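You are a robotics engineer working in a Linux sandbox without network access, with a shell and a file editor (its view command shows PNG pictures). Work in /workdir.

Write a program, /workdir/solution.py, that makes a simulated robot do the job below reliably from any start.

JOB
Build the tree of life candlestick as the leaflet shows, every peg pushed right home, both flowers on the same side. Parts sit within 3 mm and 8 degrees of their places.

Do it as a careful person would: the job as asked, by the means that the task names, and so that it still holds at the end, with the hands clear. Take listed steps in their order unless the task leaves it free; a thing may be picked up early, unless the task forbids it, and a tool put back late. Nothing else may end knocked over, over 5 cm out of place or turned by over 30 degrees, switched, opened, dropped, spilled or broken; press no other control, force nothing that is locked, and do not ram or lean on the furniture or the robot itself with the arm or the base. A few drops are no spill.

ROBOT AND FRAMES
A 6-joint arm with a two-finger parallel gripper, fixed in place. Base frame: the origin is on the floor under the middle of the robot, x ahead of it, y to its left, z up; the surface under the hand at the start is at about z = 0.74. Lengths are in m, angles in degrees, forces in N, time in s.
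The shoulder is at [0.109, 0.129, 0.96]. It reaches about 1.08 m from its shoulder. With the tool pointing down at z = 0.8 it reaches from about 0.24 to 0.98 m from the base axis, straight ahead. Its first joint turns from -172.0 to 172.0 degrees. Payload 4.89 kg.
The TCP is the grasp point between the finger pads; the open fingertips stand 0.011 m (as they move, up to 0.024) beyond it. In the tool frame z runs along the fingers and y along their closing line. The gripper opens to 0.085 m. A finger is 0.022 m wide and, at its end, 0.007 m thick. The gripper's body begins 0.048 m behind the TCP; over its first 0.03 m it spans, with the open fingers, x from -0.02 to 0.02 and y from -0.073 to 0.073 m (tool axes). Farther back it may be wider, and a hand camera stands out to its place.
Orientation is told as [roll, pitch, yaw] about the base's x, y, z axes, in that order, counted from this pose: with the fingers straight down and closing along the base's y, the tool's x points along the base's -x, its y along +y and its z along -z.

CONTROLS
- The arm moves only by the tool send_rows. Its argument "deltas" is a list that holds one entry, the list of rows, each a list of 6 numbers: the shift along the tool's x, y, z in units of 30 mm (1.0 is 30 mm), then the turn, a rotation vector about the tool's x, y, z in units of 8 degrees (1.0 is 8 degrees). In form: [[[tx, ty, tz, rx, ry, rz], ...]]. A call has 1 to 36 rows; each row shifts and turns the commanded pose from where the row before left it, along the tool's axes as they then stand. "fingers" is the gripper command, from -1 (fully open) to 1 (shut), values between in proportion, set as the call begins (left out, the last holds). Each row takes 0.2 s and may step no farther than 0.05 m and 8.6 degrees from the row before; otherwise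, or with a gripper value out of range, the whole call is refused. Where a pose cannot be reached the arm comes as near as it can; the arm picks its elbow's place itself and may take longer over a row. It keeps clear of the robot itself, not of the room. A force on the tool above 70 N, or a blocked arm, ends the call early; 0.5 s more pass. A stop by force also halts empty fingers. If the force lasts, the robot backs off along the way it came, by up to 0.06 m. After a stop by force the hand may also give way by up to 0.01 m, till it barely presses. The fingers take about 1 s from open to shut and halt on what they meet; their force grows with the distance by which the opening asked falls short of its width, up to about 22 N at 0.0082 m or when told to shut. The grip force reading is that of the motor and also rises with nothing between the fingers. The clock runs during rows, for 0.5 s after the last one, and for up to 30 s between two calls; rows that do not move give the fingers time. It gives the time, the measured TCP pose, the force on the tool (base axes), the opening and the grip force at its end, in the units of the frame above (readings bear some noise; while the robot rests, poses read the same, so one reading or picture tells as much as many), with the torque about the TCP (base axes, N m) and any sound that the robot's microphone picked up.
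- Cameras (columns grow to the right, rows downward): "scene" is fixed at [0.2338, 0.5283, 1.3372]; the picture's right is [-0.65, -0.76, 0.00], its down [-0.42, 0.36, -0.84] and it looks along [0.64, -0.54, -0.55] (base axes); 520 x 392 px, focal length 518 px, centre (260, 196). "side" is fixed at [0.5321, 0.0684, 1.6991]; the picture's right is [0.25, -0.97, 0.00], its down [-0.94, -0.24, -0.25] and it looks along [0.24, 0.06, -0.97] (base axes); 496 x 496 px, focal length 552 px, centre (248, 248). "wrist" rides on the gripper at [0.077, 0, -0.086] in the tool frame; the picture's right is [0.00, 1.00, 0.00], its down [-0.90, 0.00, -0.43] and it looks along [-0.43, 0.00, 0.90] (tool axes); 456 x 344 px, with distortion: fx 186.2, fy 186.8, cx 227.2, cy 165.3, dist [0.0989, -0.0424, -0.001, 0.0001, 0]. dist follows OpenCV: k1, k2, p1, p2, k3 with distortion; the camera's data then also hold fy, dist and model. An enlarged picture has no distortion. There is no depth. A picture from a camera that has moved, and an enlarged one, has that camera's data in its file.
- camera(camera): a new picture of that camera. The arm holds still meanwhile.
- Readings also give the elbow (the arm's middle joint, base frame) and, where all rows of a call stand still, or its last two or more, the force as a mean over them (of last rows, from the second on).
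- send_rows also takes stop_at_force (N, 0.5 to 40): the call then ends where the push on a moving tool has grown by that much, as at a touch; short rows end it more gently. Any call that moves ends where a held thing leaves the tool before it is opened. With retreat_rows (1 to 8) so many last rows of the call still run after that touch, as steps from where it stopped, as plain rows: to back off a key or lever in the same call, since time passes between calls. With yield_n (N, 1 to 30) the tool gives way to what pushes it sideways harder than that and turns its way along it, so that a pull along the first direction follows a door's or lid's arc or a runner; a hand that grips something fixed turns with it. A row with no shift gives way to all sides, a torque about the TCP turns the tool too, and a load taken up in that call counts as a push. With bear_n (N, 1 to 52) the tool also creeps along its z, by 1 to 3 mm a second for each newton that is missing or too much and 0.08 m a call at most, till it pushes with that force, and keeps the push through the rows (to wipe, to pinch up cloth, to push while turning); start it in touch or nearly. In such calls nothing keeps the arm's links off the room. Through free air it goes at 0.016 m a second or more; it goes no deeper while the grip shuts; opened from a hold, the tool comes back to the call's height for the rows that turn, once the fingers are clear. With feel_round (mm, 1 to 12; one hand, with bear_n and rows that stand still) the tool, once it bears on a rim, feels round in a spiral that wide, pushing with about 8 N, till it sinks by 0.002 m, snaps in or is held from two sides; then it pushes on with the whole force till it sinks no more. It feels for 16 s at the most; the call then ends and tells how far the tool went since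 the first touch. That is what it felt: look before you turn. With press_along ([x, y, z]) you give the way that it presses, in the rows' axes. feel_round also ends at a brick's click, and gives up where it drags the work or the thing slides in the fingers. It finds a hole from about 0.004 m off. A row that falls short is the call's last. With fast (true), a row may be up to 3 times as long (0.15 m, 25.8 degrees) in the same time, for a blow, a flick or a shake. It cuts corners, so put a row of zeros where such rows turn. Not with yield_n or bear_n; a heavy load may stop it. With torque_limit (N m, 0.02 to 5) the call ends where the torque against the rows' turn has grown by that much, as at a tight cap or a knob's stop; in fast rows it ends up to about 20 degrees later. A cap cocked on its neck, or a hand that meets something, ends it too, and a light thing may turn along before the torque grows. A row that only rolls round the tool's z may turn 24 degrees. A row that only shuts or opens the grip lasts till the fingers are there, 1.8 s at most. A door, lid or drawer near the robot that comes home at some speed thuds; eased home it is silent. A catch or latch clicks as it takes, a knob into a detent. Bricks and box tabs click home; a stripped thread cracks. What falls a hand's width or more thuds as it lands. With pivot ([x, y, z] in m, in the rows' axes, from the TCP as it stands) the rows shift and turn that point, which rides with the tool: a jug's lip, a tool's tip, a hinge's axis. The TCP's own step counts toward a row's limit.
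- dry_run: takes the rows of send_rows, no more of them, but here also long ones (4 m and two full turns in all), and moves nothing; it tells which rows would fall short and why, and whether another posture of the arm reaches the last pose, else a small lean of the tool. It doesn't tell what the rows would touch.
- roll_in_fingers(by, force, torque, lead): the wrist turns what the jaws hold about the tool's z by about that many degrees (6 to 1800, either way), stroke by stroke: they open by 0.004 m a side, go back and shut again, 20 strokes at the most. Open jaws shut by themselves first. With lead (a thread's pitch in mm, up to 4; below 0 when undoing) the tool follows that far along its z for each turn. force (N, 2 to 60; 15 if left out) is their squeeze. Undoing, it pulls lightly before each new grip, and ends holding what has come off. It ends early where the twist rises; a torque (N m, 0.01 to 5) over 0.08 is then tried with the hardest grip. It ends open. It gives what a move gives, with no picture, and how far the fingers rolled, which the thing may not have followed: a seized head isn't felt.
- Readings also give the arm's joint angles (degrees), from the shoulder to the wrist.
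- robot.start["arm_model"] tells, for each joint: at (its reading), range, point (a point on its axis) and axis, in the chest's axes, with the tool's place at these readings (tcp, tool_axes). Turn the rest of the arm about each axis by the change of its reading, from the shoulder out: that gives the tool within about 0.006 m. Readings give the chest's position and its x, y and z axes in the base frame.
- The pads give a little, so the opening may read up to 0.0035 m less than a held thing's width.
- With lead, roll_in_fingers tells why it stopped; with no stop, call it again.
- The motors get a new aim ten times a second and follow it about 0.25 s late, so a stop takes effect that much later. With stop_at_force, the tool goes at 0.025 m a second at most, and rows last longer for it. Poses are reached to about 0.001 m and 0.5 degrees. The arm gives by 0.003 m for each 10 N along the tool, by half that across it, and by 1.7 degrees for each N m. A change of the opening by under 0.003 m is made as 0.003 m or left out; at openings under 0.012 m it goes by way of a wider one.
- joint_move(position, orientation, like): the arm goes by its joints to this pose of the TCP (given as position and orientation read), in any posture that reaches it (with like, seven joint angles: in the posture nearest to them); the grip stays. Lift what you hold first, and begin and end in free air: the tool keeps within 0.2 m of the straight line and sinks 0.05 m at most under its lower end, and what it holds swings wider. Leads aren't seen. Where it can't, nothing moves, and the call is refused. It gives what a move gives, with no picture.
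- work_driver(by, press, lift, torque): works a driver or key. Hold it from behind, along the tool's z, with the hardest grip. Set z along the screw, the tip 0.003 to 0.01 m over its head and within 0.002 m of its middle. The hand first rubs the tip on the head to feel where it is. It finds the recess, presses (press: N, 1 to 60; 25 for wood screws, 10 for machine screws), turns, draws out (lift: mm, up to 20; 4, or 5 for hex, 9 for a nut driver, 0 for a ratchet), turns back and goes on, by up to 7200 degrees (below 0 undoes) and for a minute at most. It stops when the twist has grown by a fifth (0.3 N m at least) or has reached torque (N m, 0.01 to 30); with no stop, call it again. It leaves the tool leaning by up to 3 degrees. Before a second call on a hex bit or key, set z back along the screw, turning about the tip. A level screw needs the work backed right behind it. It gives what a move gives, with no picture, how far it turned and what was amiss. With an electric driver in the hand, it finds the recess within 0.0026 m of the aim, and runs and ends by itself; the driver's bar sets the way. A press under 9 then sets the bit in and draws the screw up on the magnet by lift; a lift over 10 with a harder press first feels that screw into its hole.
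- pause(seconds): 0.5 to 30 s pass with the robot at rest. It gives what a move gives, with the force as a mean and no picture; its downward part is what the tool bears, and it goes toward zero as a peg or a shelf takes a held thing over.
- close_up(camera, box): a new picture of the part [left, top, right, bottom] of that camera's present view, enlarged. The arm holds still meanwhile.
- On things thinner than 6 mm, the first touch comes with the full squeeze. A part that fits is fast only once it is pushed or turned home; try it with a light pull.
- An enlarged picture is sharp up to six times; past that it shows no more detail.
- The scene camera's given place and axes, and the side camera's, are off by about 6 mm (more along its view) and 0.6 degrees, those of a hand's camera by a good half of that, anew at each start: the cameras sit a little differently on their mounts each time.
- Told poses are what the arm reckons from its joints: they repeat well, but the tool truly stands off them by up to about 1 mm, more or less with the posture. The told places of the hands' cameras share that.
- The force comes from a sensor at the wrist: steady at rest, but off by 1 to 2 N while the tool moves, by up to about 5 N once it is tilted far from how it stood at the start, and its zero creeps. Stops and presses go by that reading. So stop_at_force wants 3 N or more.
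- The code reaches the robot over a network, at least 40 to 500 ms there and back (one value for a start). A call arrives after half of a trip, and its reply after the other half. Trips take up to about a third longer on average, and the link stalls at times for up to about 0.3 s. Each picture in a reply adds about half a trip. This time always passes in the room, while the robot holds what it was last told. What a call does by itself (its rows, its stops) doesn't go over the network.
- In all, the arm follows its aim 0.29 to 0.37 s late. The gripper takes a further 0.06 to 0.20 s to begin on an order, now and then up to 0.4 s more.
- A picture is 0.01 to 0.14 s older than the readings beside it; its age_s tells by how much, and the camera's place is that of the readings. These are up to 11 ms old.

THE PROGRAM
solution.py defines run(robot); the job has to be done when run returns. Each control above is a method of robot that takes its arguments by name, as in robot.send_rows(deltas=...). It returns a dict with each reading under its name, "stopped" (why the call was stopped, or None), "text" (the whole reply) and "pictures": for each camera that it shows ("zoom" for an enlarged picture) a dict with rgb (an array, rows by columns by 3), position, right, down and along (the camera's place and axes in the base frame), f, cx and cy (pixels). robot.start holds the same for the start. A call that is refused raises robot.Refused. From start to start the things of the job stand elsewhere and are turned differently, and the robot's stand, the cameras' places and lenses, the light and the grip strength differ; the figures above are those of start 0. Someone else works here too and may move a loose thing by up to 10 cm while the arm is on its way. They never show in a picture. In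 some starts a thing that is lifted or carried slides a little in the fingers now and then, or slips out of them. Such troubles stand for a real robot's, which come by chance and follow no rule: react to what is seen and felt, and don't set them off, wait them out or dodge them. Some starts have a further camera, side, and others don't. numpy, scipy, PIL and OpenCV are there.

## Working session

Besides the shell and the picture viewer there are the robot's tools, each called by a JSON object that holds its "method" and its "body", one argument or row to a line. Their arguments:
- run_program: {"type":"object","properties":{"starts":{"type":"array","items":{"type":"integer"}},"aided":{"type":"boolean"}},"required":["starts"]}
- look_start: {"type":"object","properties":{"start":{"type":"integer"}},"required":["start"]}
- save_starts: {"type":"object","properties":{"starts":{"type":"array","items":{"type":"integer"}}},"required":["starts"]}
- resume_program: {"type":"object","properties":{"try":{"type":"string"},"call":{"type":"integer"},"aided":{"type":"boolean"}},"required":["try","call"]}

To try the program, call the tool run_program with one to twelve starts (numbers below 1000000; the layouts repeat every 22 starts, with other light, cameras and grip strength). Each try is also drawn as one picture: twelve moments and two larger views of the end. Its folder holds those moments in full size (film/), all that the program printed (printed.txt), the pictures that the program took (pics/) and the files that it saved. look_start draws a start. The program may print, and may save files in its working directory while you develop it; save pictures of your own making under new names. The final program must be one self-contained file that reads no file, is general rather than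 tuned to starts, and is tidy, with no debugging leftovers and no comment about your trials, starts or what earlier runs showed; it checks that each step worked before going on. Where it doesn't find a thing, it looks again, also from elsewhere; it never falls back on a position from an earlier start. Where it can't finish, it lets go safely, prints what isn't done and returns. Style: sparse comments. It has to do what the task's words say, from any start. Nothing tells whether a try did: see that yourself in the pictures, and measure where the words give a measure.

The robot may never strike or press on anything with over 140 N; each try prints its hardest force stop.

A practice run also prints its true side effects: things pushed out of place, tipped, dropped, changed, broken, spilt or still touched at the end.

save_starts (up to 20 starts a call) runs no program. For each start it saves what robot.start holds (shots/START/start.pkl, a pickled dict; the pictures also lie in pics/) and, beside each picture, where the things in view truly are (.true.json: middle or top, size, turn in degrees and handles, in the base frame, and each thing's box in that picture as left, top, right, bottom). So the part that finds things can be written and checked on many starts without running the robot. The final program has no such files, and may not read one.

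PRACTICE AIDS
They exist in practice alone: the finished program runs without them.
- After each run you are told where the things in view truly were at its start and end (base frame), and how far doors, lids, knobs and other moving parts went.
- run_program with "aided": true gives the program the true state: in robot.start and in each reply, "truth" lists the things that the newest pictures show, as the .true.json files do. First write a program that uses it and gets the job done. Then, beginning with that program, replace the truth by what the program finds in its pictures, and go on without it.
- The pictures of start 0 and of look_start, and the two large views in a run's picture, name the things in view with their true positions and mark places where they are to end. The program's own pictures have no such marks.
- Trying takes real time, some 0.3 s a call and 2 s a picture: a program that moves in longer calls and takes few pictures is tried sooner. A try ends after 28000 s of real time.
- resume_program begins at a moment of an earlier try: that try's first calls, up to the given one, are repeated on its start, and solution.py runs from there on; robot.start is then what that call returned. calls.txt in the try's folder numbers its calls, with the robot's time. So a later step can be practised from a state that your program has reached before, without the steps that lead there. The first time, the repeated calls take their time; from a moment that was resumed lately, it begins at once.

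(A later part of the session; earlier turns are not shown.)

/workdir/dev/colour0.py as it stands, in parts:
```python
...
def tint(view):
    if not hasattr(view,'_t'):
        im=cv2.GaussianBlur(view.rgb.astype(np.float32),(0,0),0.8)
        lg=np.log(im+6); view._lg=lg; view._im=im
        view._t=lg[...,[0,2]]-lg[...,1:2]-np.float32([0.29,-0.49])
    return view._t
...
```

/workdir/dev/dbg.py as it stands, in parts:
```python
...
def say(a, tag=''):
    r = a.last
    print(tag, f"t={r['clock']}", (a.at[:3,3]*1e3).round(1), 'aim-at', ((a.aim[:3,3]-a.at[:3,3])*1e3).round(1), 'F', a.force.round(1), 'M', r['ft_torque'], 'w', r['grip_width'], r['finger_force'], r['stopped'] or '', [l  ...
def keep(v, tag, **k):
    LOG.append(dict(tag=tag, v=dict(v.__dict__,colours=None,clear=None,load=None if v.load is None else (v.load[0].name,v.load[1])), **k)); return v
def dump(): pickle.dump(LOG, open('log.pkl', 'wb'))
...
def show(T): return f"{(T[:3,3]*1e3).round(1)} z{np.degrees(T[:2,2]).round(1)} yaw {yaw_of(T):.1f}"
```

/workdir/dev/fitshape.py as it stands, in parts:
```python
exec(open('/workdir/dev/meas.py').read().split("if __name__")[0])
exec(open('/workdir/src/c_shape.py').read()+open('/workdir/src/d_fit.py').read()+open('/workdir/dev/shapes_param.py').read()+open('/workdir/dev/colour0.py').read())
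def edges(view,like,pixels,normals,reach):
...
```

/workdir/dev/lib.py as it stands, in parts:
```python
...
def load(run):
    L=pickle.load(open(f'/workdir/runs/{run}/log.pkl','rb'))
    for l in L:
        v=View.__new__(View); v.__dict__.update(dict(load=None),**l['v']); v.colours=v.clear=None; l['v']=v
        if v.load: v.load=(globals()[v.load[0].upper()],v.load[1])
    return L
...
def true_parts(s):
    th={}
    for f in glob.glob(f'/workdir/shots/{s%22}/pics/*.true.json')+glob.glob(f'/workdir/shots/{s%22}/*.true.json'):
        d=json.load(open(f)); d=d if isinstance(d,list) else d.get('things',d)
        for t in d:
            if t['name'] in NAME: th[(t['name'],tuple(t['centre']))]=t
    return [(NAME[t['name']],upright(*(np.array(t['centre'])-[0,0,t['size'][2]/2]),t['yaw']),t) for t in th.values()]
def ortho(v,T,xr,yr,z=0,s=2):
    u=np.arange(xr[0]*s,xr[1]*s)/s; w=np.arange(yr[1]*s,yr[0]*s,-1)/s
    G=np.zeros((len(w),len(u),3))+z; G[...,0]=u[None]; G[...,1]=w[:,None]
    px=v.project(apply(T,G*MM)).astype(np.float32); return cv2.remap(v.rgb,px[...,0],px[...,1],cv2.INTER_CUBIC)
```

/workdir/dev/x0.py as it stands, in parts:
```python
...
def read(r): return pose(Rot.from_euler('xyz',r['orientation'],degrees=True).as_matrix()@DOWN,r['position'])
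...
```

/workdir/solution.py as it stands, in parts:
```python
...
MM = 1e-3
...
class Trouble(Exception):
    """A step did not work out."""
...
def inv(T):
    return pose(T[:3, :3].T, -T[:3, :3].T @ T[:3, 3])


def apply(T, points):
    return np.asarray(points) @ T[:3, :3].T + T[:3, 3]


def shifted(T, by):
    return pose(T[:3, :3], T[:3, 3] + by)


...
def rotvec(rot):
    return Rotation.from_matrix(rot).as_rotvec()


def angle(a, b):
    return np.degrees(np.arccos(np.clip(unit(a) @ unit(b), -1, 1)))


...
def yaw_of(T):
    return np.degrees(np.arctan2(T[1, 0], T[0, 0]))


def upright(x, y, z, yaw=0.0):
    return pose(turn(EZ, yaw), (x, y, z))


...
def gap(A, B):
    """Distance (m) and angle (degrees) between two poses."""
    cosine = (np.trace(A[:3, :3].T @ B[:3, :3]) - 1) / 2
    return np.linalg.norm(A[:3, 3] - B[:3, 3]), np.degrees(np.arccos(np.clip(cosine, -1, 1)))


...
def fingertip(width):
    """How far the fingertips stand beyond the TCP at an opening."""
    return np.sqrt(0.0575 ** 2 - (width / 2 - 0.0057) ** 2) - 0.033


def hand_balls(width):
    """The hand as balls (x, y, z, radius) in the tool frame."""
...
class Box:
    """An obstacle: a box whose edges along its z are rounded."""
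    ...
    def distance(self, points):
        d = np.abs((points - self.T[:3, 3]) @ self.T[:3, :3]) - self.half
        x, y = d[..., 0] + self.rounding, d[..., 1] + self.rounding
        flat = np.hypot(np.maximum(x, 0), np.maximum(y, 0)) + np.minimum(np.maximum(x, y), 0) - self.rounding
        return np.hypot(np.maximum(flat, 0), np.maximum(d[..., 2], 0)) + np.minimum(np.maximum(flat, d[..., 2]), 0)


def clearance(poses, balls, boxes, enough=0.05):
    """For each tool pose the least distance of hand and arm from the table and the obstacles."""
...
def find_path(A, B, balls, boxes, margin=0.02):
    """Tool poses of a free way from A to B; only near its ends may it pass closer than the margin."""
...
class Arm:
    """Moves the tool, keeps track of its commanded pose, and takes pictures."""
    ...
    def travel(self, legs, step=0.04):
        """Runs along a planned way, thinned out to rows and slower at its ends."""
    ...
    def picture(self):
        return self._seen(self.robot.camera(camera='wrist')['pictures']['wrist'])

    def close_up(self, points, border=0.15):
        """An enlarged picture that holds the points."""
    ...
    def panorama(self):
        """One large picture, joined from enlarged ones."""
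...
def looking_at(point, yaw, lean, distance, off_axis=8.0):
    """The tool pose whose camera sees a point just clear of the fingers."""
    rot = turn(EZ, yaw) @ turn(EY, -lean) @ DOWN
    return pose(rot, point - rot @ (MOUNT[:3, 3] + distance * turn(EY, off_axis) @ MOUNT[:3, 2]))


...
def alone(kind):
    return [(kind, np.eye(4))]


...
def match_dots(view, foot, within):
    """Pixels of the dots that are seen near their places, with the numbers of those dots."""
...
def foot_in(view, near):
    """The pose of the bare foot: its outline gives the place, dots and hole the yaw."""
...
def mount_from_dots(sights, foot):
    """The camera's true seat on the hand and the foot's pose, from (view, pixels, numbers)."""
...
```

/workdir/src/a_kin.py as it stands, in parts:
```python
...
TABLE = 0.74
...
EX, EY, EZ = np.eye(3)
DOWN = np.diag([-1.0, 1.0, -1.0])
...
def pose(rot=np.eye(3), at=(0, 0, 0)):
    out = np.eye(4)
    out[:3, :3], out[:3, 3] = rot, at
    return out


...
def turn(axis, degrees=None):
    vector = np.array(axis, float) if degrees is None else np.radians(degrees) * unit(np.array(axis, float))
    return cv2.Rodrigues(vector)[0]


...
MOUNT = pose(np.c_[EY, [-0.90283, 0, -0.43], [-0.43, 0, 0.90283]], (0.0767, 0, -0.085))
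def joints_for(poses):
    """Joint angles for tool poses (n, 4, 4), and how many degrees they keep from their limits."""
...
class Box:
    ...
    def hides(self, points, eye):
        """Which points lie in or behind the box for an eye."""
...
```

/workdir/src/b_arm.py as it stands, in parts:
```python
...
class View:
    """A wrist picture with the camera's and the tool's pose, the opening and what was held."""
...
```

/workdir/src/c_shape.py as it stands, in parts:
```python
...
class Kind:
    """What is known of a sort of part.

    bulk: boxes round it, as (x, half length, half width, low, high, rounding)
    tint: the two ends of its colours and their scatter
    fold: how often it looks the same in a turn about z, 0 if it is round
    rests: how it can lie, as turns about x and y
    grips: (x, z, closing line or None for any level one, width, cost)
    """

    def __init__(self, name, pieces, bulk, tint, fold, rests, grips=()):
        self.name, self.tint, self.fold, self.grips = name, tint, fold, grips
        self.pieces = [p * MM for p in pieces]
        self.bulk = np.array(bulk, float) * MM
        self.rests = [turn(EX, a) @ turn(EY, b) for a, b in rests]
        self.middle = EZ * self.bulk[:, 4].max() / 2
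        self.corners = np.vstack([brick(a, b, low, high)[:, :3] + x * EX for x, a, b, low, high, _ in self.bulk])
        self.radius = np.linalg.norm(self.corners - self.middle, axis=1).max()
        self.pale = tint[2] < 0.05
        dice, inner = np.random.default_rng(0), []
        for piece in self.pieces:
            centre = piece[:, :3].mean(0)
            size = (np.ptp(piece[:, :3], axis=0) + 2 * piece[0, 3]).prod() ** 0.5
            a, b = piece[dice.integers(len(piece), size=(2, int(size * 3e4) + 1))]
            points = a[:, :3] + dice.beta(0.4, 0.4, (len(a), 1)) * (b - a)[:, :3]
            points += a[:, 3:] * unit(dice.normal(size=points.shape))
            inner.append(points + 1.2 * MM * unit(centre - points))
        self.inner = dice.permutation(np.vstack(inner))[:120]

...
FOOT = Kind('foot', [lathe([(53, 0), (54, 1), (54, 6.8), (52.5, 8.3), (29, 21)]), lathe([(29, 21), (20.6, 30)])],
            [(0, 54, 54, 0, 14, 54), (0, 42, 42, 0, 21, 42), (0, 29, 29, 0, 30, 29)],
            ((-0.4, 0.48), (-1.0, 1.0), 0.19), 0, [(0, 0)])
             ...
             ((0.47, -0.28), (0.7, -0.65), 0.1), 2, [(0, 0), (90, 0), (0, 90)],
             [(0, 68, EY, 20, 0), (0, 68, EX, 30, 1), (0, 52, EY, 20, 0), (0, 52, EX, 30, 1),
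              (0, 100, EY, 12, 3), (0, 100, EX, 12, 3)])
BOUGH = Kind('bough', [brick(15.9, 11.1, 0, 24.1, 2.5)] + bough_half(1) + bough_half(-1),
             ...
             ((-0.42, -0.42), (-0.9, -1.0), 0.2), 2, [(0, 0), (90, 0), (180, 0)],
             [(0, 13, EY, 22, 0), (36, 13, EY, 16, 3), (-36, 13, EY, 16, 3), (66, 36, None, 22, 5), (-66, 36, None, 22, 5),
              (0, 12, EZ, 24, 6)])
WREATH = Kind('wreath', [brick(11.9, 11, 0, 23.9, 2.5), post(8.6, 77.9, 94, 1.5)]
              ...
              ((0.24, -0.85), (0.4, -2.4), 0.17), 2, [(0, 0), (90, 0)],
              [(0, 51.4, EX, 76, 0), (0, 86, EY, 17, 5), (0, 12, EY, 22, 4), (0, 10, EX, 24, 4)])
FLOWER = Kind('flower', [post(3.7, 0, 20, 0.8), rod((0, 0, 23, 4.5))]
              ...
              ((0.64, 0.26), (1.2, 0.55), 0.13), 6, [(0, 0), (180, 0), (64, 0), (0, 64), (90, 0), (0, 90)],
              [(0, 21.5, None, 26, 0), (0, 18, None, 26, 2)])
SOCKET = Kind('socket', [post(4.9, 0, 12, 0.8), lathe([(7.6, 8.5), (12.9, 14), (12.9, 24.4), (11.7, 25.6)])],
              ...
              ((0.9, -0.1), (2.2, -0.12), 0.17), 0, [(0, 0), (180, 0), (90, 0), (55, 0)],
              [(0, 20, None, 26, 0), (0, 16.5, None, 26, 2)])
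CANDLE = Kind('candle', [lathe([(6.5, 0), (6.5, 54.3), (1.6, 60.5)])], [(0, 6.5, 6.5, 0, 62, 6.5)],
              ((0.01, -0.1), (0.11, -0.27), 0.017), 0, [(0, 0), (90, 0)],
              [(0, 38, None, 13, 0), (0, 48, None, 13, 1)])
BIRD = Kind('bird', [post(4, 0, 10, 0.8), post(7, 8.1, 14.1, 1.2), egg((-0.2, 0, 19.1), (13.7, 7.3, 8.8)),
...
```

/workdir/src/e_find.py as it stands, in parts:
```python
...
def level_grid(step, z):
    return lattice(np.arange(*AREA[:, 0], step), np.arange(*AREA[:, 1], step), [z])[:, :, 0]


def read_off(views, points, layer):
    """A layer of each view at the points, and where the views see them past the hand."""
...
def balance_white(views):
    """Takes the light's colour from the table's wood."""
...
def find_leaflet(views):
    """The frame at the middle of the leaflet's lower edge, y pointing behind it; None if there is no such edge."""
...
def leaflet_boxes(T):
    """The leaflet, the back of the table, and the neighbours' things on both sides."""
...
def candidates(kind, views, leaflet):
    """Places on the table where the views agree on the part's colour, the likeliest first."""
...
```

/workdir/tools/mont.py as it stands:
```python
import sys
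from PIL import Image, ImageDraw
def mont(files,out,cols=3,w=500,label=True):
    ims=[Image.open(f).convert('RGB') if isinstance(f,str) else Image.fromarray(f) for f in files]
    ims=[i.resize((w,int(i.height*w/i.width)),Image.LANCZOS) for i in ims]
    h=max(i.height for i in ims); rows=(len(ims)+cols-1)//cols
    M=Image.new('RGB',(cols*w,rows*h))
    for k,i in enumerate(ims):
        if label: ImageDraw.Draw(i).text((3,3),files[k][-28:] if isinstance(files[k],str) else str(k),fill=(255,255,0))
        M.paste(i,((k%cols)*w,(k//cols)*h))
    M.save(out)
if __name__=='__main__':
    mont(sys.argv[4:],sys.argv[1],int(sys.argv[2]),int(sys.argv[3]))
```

```bash
cd /workdir && cat > dev/cover.py <<'E'
exec(open('/workdir/dev/lib.py').read())
import matplotlib; matplotlib.use('Agg')
E
cat > dev/cover.py <<'E'
exec(open('/workdir/dev/lib.py').read())
P=np.array([t['centre'] for s in range(20) for k,T,t in true_parts(s)])
v0=load('014_start0')[0]['v']
def cov(poses,name):
    g=level_grid(.004,TABLE+.015); n=np.zeros(g.shape[:2]); res=np.zeros(g.shape[:2])
    for at,yaw,lean in poses:
        T=pose(turn(EZ,yaw)@turn(EY,-lean)@DOWN,at); v=View.__new__(View); v.__dict__.update(v0.__dict__); v.tool=T; v.camera=T@MOUNT; v.clear=None
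        _,seen=read_off([v],g,lambda v:v.rgb[...,0]); n+=seen[0]
        print(at,'slack',joints_for(T[None])[1].round())
    im=np.dstack([n*50]*3).astype(np.uint8); im[n<2]=(0,0,90); im[n<1]=0; im=cv2.resize(im,None,fx=2,fy=2,interpolation=0)
    for p in P: cv2.circle(im,tuple(((p[1::-1]-AREA[0,::-1])/.002).astype(int).tolist()),2,(0,255,0),-1)
    c=((P[:,:2]-AREA[0])/.004).astype(int); print(np.bincount(n[c[:,0],c[:,1]].astype(int)))
    return im[::-1,::-1,::-1].copy()
A=cov([((.66,.20,1.17),-25,-3),((.69,-.14,1.17),25,-3),((.81,.03,1.08),0,0)],'a')
B=cov([((.52,.27,1.12),-25,3),((.50,.02,1.12),20,3),((.66,-.2,1.12),25,3),((.76,.02,1.1),-10,3)],'b')
mont([A,B],'view/a.png',2,550)
print(P.min(0),P.max(0))
E
python3 dev/cover.py
```

```text
(0.66, 0.2, 1.17) slack [46.]
(0.69, -0.14, 1.17) slack [43.]
(0.81, 0.03, 1.08) slack [35.]
[  0   0  63 157]
(0.52, 0.27, 1.12) slack [58.]
(0.5, 0.02, 1.12) slack [46.]
(0.66, -0.2, 1.12) slack [58.]
(0.76, 0.02, 1.1) slack [49.]
[ 0  3 37 88 92]
[ 0.484 -0.289  0.749] [1.052 0.348 0.809]
```

View /workdir/view/a.png

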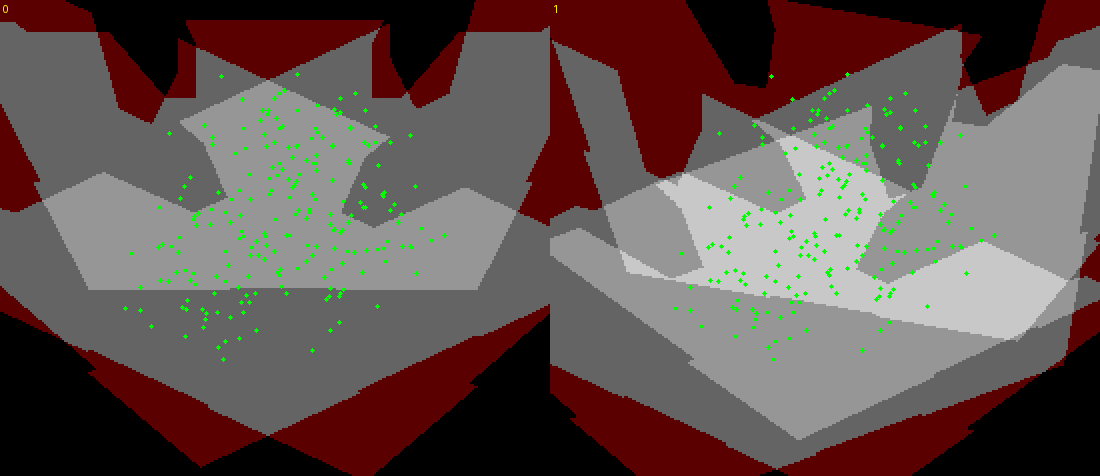

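```bash
cd /workdir && sed -i '/^A=cov/,$d' dev/cover.py && cat >> dev/cover.py <<'E'
A=cov([((.57,.27,1.16),-22,5),((.60,-.04,1.16),8,3),((.76,-.19,1.13),18,6),((.85,.08,1.11),-12,4)],'a')
B=cov([((.50,.10,1.14),25,4),((.66,.30,1.14),-45,4),((.84,-.06,1.12),-15,4),((.66,-.26,1.12),40,4)],'b')
mont([A,B],'view/a.png',2,550)
E
python3 dev/cover.py
```

```text
(0.57, 0.27, 1.16) slack [62.]
(0.6, -0.04, 1.16) slack [64.]
(0.76, -0.19, 1.13) slack [41.]
(0.85, 0.08, 1.11) slack [22.]
[  0   0   7  83 130]
(0.5, 0.1, 1.14) slack [49.]
(0.66, 0.3, 1.14) slack [47.]
(0.84, -0.06, 1.12) slack [25.]
(0.66, -0.26, 1.12) slack [54.]
[  0   1   8 156  55]
```

View /workdir/view/a.png

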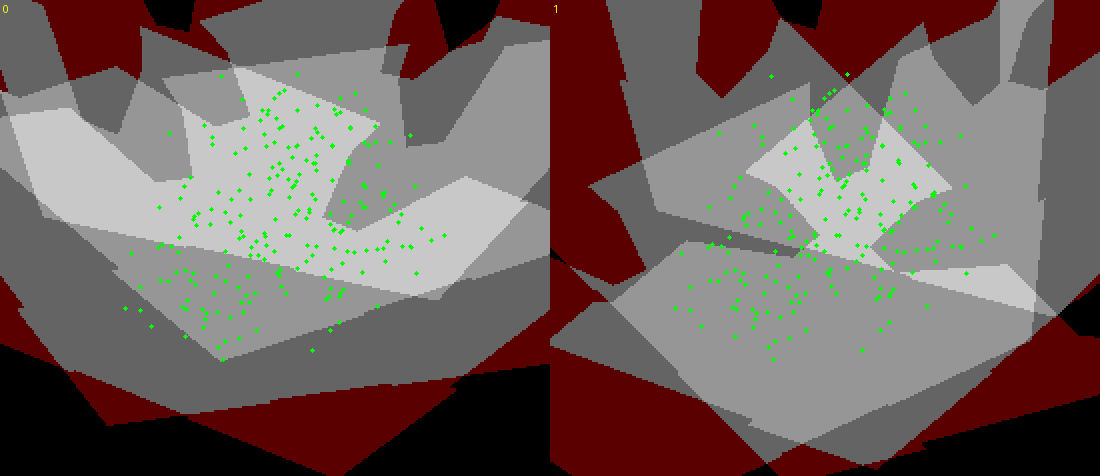

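```bash
cd /workdir && ls runs/002_start0 runs/002_start0/pics | head -40; cat > dev/leaf.py <<'E'
exec(open('/workdir/dev/lib.py').read())
ims=[]
for s in (7,15):
    L=load(f'014_start{s}'); V=[L[k]['v'] for k in (0,2,4)]; balance_white(V); lf=find_leaflet(V)
    ims.append(ortho(V[0],lf@pose(turn(EX,59)),(-215,215),(0,310),0,2))
mont(ims,'view/a.png',2,860)
E
python3 dev/leaf.py
```

```text
runs/002_start0:
calls.txt
film
film.png
pics
printed.txt
solution.py

runs/002_start0/pics:
000_scene.json
000_scene.png
000_side.json
000_side.png
000_wrist.json
000_wrist.png
001_zoom.json
001_zoom.png
002_zoom.json
002_zoom.png
003_zoom.json
003_zoom.png
004_zoom.json
004_zoom.png
005_zoom.json
005_zoom.png
006_zoom.json
006_zoom.png
007_zoom.json
007_zoom.png
008_zoom.json
008_zoom.png
009_zoom.json
009_zoom.png
010_zoom.json
010_zoom.png
011_zoom.json
011_zoom.png
012_zoom.json
012_zoom.png
013_zoom.json
```

View /workdir/view/a.png

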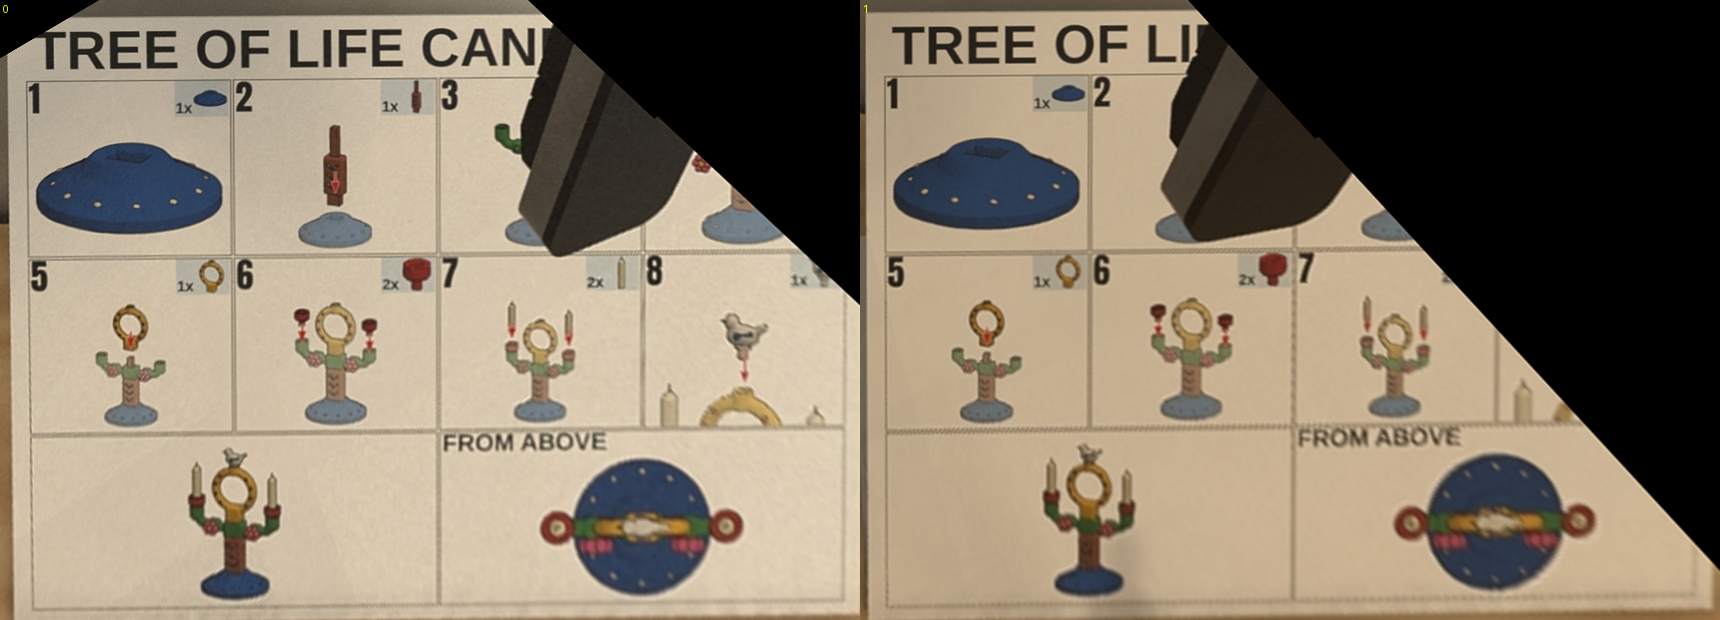

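```bash
cd /workdir && python3 - <<'E'
import re
s=open('src/c_shape.py').read()
s=s.replace("grips: (x, z, closing line or None for any level one, width, cost)","grips: (x, z, closing line, width, cost)")
s=s.replace("""[(0, 13, EY, 22, 0), (36, 13, EY, 16, 3), (-36, 13, EY, 16, 3), (66, 36, None, 22, 5), (-66, 36, None, 22, 5),
              (0, 12, EZ, 24, 6)])""","""[(0, 13, EY, 22, 0), (36, 13, EY, 16, 6), (66, 36, EY, 22, 12), (66, 36, EX, 22, 12)])""")
s=s.replace("[(0, 21.5, None, 26, 0), (0, 18, None, 26, 2)])","[(0, 21, EY, 24, 0), (0, 21, EX, 26, 0.7)])")
s=s.replace("[(0, 20, None, 26, 0), (0, 16.5, None, 26, 2)])","[(0, 19, EY, 26, 0)])")
s=s.replace("[(0, 38, None, 13, 0), (0, 48, None, 13, 1)])","[(0, 36, EY, 13, 0), (0, 47, EY, 13, 1)])")
s=s.replace("""[(0, 68, EY, 20, 0), (0, 68, EX, 30, 1), (0, 52, EY, 20, 0), (0, 52, EX, 30, 1),
              (0, 100, EY, 12, 3), (0, 100, EX, 12, 3)])""","""[(0, 67, EY, 20, 0), (0, 67, EX, 30, 0.5), (0, 100, EY, 12, 4), (0, 100, EX, 12, 4)])""")
s=s.replace("[(0, 51.4, EX, 76, 0), (0, 86, EY, 17, 5), (0, 12, EY, 22, 4), (0, 10, EX, 24, 4)])","[(0, 51.4, EX, 76, 0), (0, 86, EX, 17, 5), (0, 12, EY, 22, 6), (0, 10, EX, 24, 6)])")
s=s.replace("""        self.pale = tint[2] < 0.05
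""","""        self.pale = tint[2] < 0.05
        self.turns = np.array([upright(0, 0, 0, yaw) for yaw in np.arange(0, 360, 360 / (fold or 24))])
""")
open('src/c_shape.py','w').write(s)
E
cat > src/f_plan.py <<'E'


# ---------------------------------------------------------------- choosing grasps and views

# Where on the pads a part is taken: mm from the tip, mm off their middle, and the cost of that.
PADS = [(10, 0, 0), (6, 0, 0.6), (16, 0, 0.4), (4, 0, 1.6), (6, 5, 1.0), (6, -5, 1.0), (4, 7, 2.5), (4, -7, 2.5)]
APPROACH = 0.07


class Grasp:
    """A way to hold a part: the tool's pose in the part's frame, and the width between the pads."""

    def __init__(self, tool, width, cost):
        self.tool, self.width, self.cost = tool, width, cost

    def opening(self, spare):
        return min(self.width + spare, 0.085)


def grasps(kind, best_lean):
    """All grasps of a kind; they cost least where the camera sees the peg best."""
    found = []
    for (x, z, line, width, cost), lean, (depth, off, extra) in itertools.product(kind.grips, range(-170, 181, 10), PADS):
        for y in (line, -line) if x or kind.fold == 1 else (line,):
            rot = np.c_[np.cross(EZ, y), y, -EZ] @ turn(EY, -lean)
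            at = np.array([x, 0, z]) * MM - rot @ [off * MM, 0, fingertip(width * MM) - depth * MM]
            found.append(Grasp(pose(rot, at), width * MM, cost + extra + min(abs(lean - best_lean) / 15, 4)))
    return found


def strain(tools):
    """The cost of tool poses that lean far or come near the joints' limits."""
    slack = joints_for(tools)[1]
    tilt = np.degrees(np.arccos(np.clip(-tools[:, 2, 2], -1, 1)))
    return np.where((slack > 2) & (tilt < 100), (tilt / 55) ** 2 + np.clip(22 - slack, 0, None) / 7, np.inf)


def moved(tools, by):
    out = tools.copy()
    out[:, :3, 3] += by
    return out


def best_pose(tools, width, opening, rise, boxes):
    """Of tool poses at which to take or leave a part, the one with the most room: its cost and number."""
    ways = [moved(tools, -back * tools[:, :3, 2]) for back in (0, 0.02, 0.045, APPROACH)] + [moved(tools, rise)]
    cost = np.max([strain(way) for way in (ways[0], ways[3], ways[4])], 0)
    usable = np.isfinite(cost)
    if not usable.any():
        return np.inf, 0
    room = np.minimum(clearance(np.concatenate([way[usable] for way in ways]), hand_balls(opening), boxes, 0.03)
                      .reshape(len(ways), -1).min(0), clearance(tools[usable], hand_balls(width), boxes, 0.03))
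    cost[usable] += np.where(room > 0.7 * MM, 9 * MM / (np.abs(room) + MM), np.inf)
    return cost.min(), cost.argmin()


def suits(kind, grasp, opening):
    """Whether the hand passes the part itself, and then touches it with the pads alone."""
    shut, boxes = hand_balls(grasp.width), kind.boxes(inv(grasp.tool))
    balls = [shut[shut[:, 3] > 0.004] + [0, 0, 0, 0.002]]
    balls += [hand_balls(opening) - [0, 0, back, 0] for back in (0, 0.012, 0.025, 0.04)]
    balls = np.vstack(balls)
    return min((box.distance(balls[:, :3]) - balls[:, 3]).min() for box in boxes) > 0.001


def plan_grasp(kind, T, goals, rise, best_lean, boxes):
    """The best way to take a part to one of the goals: (cost, grasp, the part's pose for it, opening), or None."""
    if not kind.fold and abs(T[2, 2]) < 0.95:
        T = T @ upright(0, 0, 0, np.degrees(np.arctan2(T[2, 1], T[2, 0])))
    takes, options = T @ kind.turns, []
    for grasp in grasps(kind, best_lean):
        options.append((grasp.cost + strain(takes @ grasp.tool).min() + strain(goals @ grasp.tool).min(), grasp))
    best = np.inf,
    for bound, grasp in sorted(options, key=lambda o: o[0]):
        if bound + 0.6 >= best[0]:
            break
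        leave = None
        for spare, extra in ((0.018, 0), (0.009, 1)):
            opening = grasp.opening(spare)
            take, number = best_pose(takes @ grasp.tool, grasp.width, opening, 0.04 * EZ, boxes)
            if grasp.cost + take + extra < best[0] and suits(kind, grasp, opening):
                if leave is None:
                    leave = best_pose(goals @ grasp.tool, grasp.width, grasp.opening(0.008), rise, boxes)[0]
                if grasp.cost + take + extra + leave < best[0]:
                    best = grasp.cost + take + extra + leave, grasp, takes[number], opening
    return best if len(best) > 1 else None


def viewpoints(points, distance, start, balls, boxes, blockers, leans=(10, 30), count=2):
    """Free tool poses from which the camera sees the points well, from clearly different sides."""
    middle = points.mean(0)
    options = np.array([looking_at(middle, yaw, lean, distance * far)
                        for yaw in range(-160, 161, 20) for lean in leans for far in (1, 1.35)])
    options = options[(joints_for(options)[1] > 6) & (clearance(options, balls, boxes) > 0.025)]
    eyes = options[:, :3, 3] + options[:, :3, :3] @ MOUNT[:3, 3]
    blockers = [box for box in blockers if box.distance(middle) < 1.4 * distance]
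    cost = np.array([4 * np.any([box.hides(points, eye) for box in blockers] + [np.zeros(len(points))], 0).mean()
                     + np.linalg.norm(eye - middle) / distance for eye in eyes])
    chosen = []
    while len(chosen) < count and np.isfinite(cost).any():
        k = np.argmin(cost + [gap(start, T)[0] + gap(start, T)[1] / 250 for T in options])
        start = options[k]
        chosen.append(start)
        cost[np.array([angle(eye - middle, eyes[k] - middle) < 38 for eye in eyes])] = np.inf
    return chosen
E
cat > src/g_table.py <<'E'


# ---------------------------------------------------------------- what is on the table

# Tool places, yaws and leans for looking over the table; the second set is for looking again.
SURVEYS = [[((0.57, 0.27, 1.16), -22, 5), ((0.60, -0.04, 1.16), 8, 3), ((0.76, -0.19, 1.13), 18, 6), ((0.85, 0.08, 1.11), -12, 4)],
           [((0.50, 0.10, 1.14), 25, 4), ((0.66, 0.30, 1.14), -45, 4), ((0.84, -0.06, 1.12), -15, 4), ((0.66, -0.26, 1.12), 40, 4)]]
DOT_VIEWS = [(0, 0, (0, 0, 0)), (0, 0, (0, -0.13, 0)), (20, 30, (0, 0, 0)), (90, 0, (-0.02, 0, 0)),
             (-90, 20, (0, 0, 0)), (-150, 0, (-0.05, 0, 0))]


class Part:
    def __init__(self, kind, T):
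        self.kind, self.T = kind, T

    @property
    def middle(self):
        return apply(self.T, self.kind.middle)

    @property
    def corners(self):
        return apply(self.T, self.kind.corners)


class Table:
    """What is known of the things on the table, and the moves and looks among them."""

    def __init__(self, robot):
        self.arm = Arm(robot)
        self.leaflet, self.drilled, self.pegged, self.clutter = None, None, None, []
        self.loose, self.tree = [], {}
        self.overview, self.surveys = [], 0

    def boxes(self, *skip):
        out = self.clutter + ([] if self.leaflet is None else leaflet_boxes(self.leaflet))
        for T, width in ((self.drilled, 0.1), (self.pegged, 0.11)):
            if T is not None:
                height = (T[2, 3] - TABLE) / 2
                out.append(Box(shifted(T, -height * EZ), (0.096, width / 2 + 0.001, height)))
        parts = self.loose + list(self.tree.values())
        return out + [box for part in parts if part not in skip for box in part.kind.boxes(part.T)]

    def balls(self):
        hand = hand_balls(self.arm.opening)
        return hand if self.arm.load is None else np.vstack([hand, self.arm.load[0].balls(self.arm.load[1])])

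    def way_to(self, T):
        for margin in (0.035, 0.015):
            legs = find_path(self.arm.aim, T, self.balls(), self.boxes(), margin)
            if legs is not None:
                return legs
        return None

    def go(self, T):
        legs = self.way_to(T)
        if legs is None:
            raise Trouble('there is no free way')
        if not self.arm.travel(legs, 0.04 if self.arm.load is None else 0.025):
            say(self.arm, 'STOP')  #DEV
            raise Trouble('the arm was stopped on its way')

    def views_of(self, parts, distance, leans=(10, 30), count=2):
        """Enlarged pictures of the parts from different sides."""
        inner = np.vstack([apply(part.T, part.kind.inner[:40]) for part in parts])
        corners = np.vstack([part.corners for part in parts])
        corners = np.vstack([corners + 0.008 * way for way in (EX, -EX, EY, -EY, EZ)])
        views = []
        for T in viewpoints(inner, distance, self.arm.aim, self.balls(), self.boxes(), self.boxes(*parts), leans, count + 2):
            if len(views) < count and self.way_to(T) is not None:
                self.go(T)
                views.append(self.arm.close_up(corners, 0.08))
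        if not views:
            raise Trouble('there is no place to look from')
        return views

    def look_over(self):
        views = []
        for at, yaw, lean in SURVEYS[self.surveys % 2]:
            self.go(pose(turn(EZ, yaw) @ turn(EY, -lean) @ DOWN, at))
            views.append(self.arm.panorama())
            keep(views[-1], 'pan')  #DEV
        self.surveys += 1
        self.overview = views
        if self.leaflet is None:
            balance_white(views)
            self.leaflet = find_leaflet(views)
        if self.leaflet is None:
            raise Trouble('the leaflet is not found')

    def calibrate(self):
        """Finds the foot, and from its dots how the camera sits on the hand."""
        places = candidates(FOOT, self.overview, self.leaflet)
        if not len(places):
            raise Trouble('the foot is not found')
        foot, first, sights = upright(*places[0]), None, []
        anything = [Box(pose(at=(0.7, 0, TABLE)), (0.6, 0.6, 0.125))]
        for yaw, lean, off in DOT_VIEWS:
            T = looking_at(foot[:3, 3] + off, yaw, lean, 0.27)
            legs = find_path(self.arm.aim, T, self.balls(), self.boxes() + anything)
            if legs is None or not self.arm.travel(legs):
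                continue
            view = self.arm.close_up(apply(foot, FOOT.corners), 0.05)
            keep(view, 'dots')  #DEV
            seen = foot_in(view, foot, [])
            if seen is not None:
                if first is None:
                    first = foot = seen
                seen = seen @ upright(0, 0, 0, 30 * round((yaw_of(first) - yaw_of(seen)) / 30))
                sights.append((view, *match_dots(view, seen, 0.003)))
        if len(sights) < 4:
            raise Trouble('the dots on the foot are not seen')
        error, foot, miss = mount_from_dots(sights, upright(*foot[:2, 3], TABLE, yaw_of(foot)))
        print('cal', error[:3, 3] * 1e3, np.degrees(rotvec(error[:3, :3])), show(foot), miss, [len(x[1]) for x in sights])  #DEV
        if miss > 0.45:
            raise Trouble('the foot has moved while it was measured')
        self.arm.mount_error = error
        for view in self.overview:
            view.camera = view.told @ error
        self.leaflet = find_leaflet(self.overview)
        self.tree['foot'] = Part(FOOT, foot)
E
cat > dev/e6.py <<'E'
def run(robot):
    t=Table(robot)
    try:
        t.look_over(); t.calibrate()
        keep(t.arm.picture(),'foot',foot=t.tree['foot'].T)
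    finally: dump()
E
cat > build.sh <<'E'
#!/bin/bash
cd /workdir; cat src/[a-y]_*.py dev/dbg.py "$@" > solution.py
E
./build.sh dev/e6.py; python3 -c "import solution"
```

```text
(no output)
```

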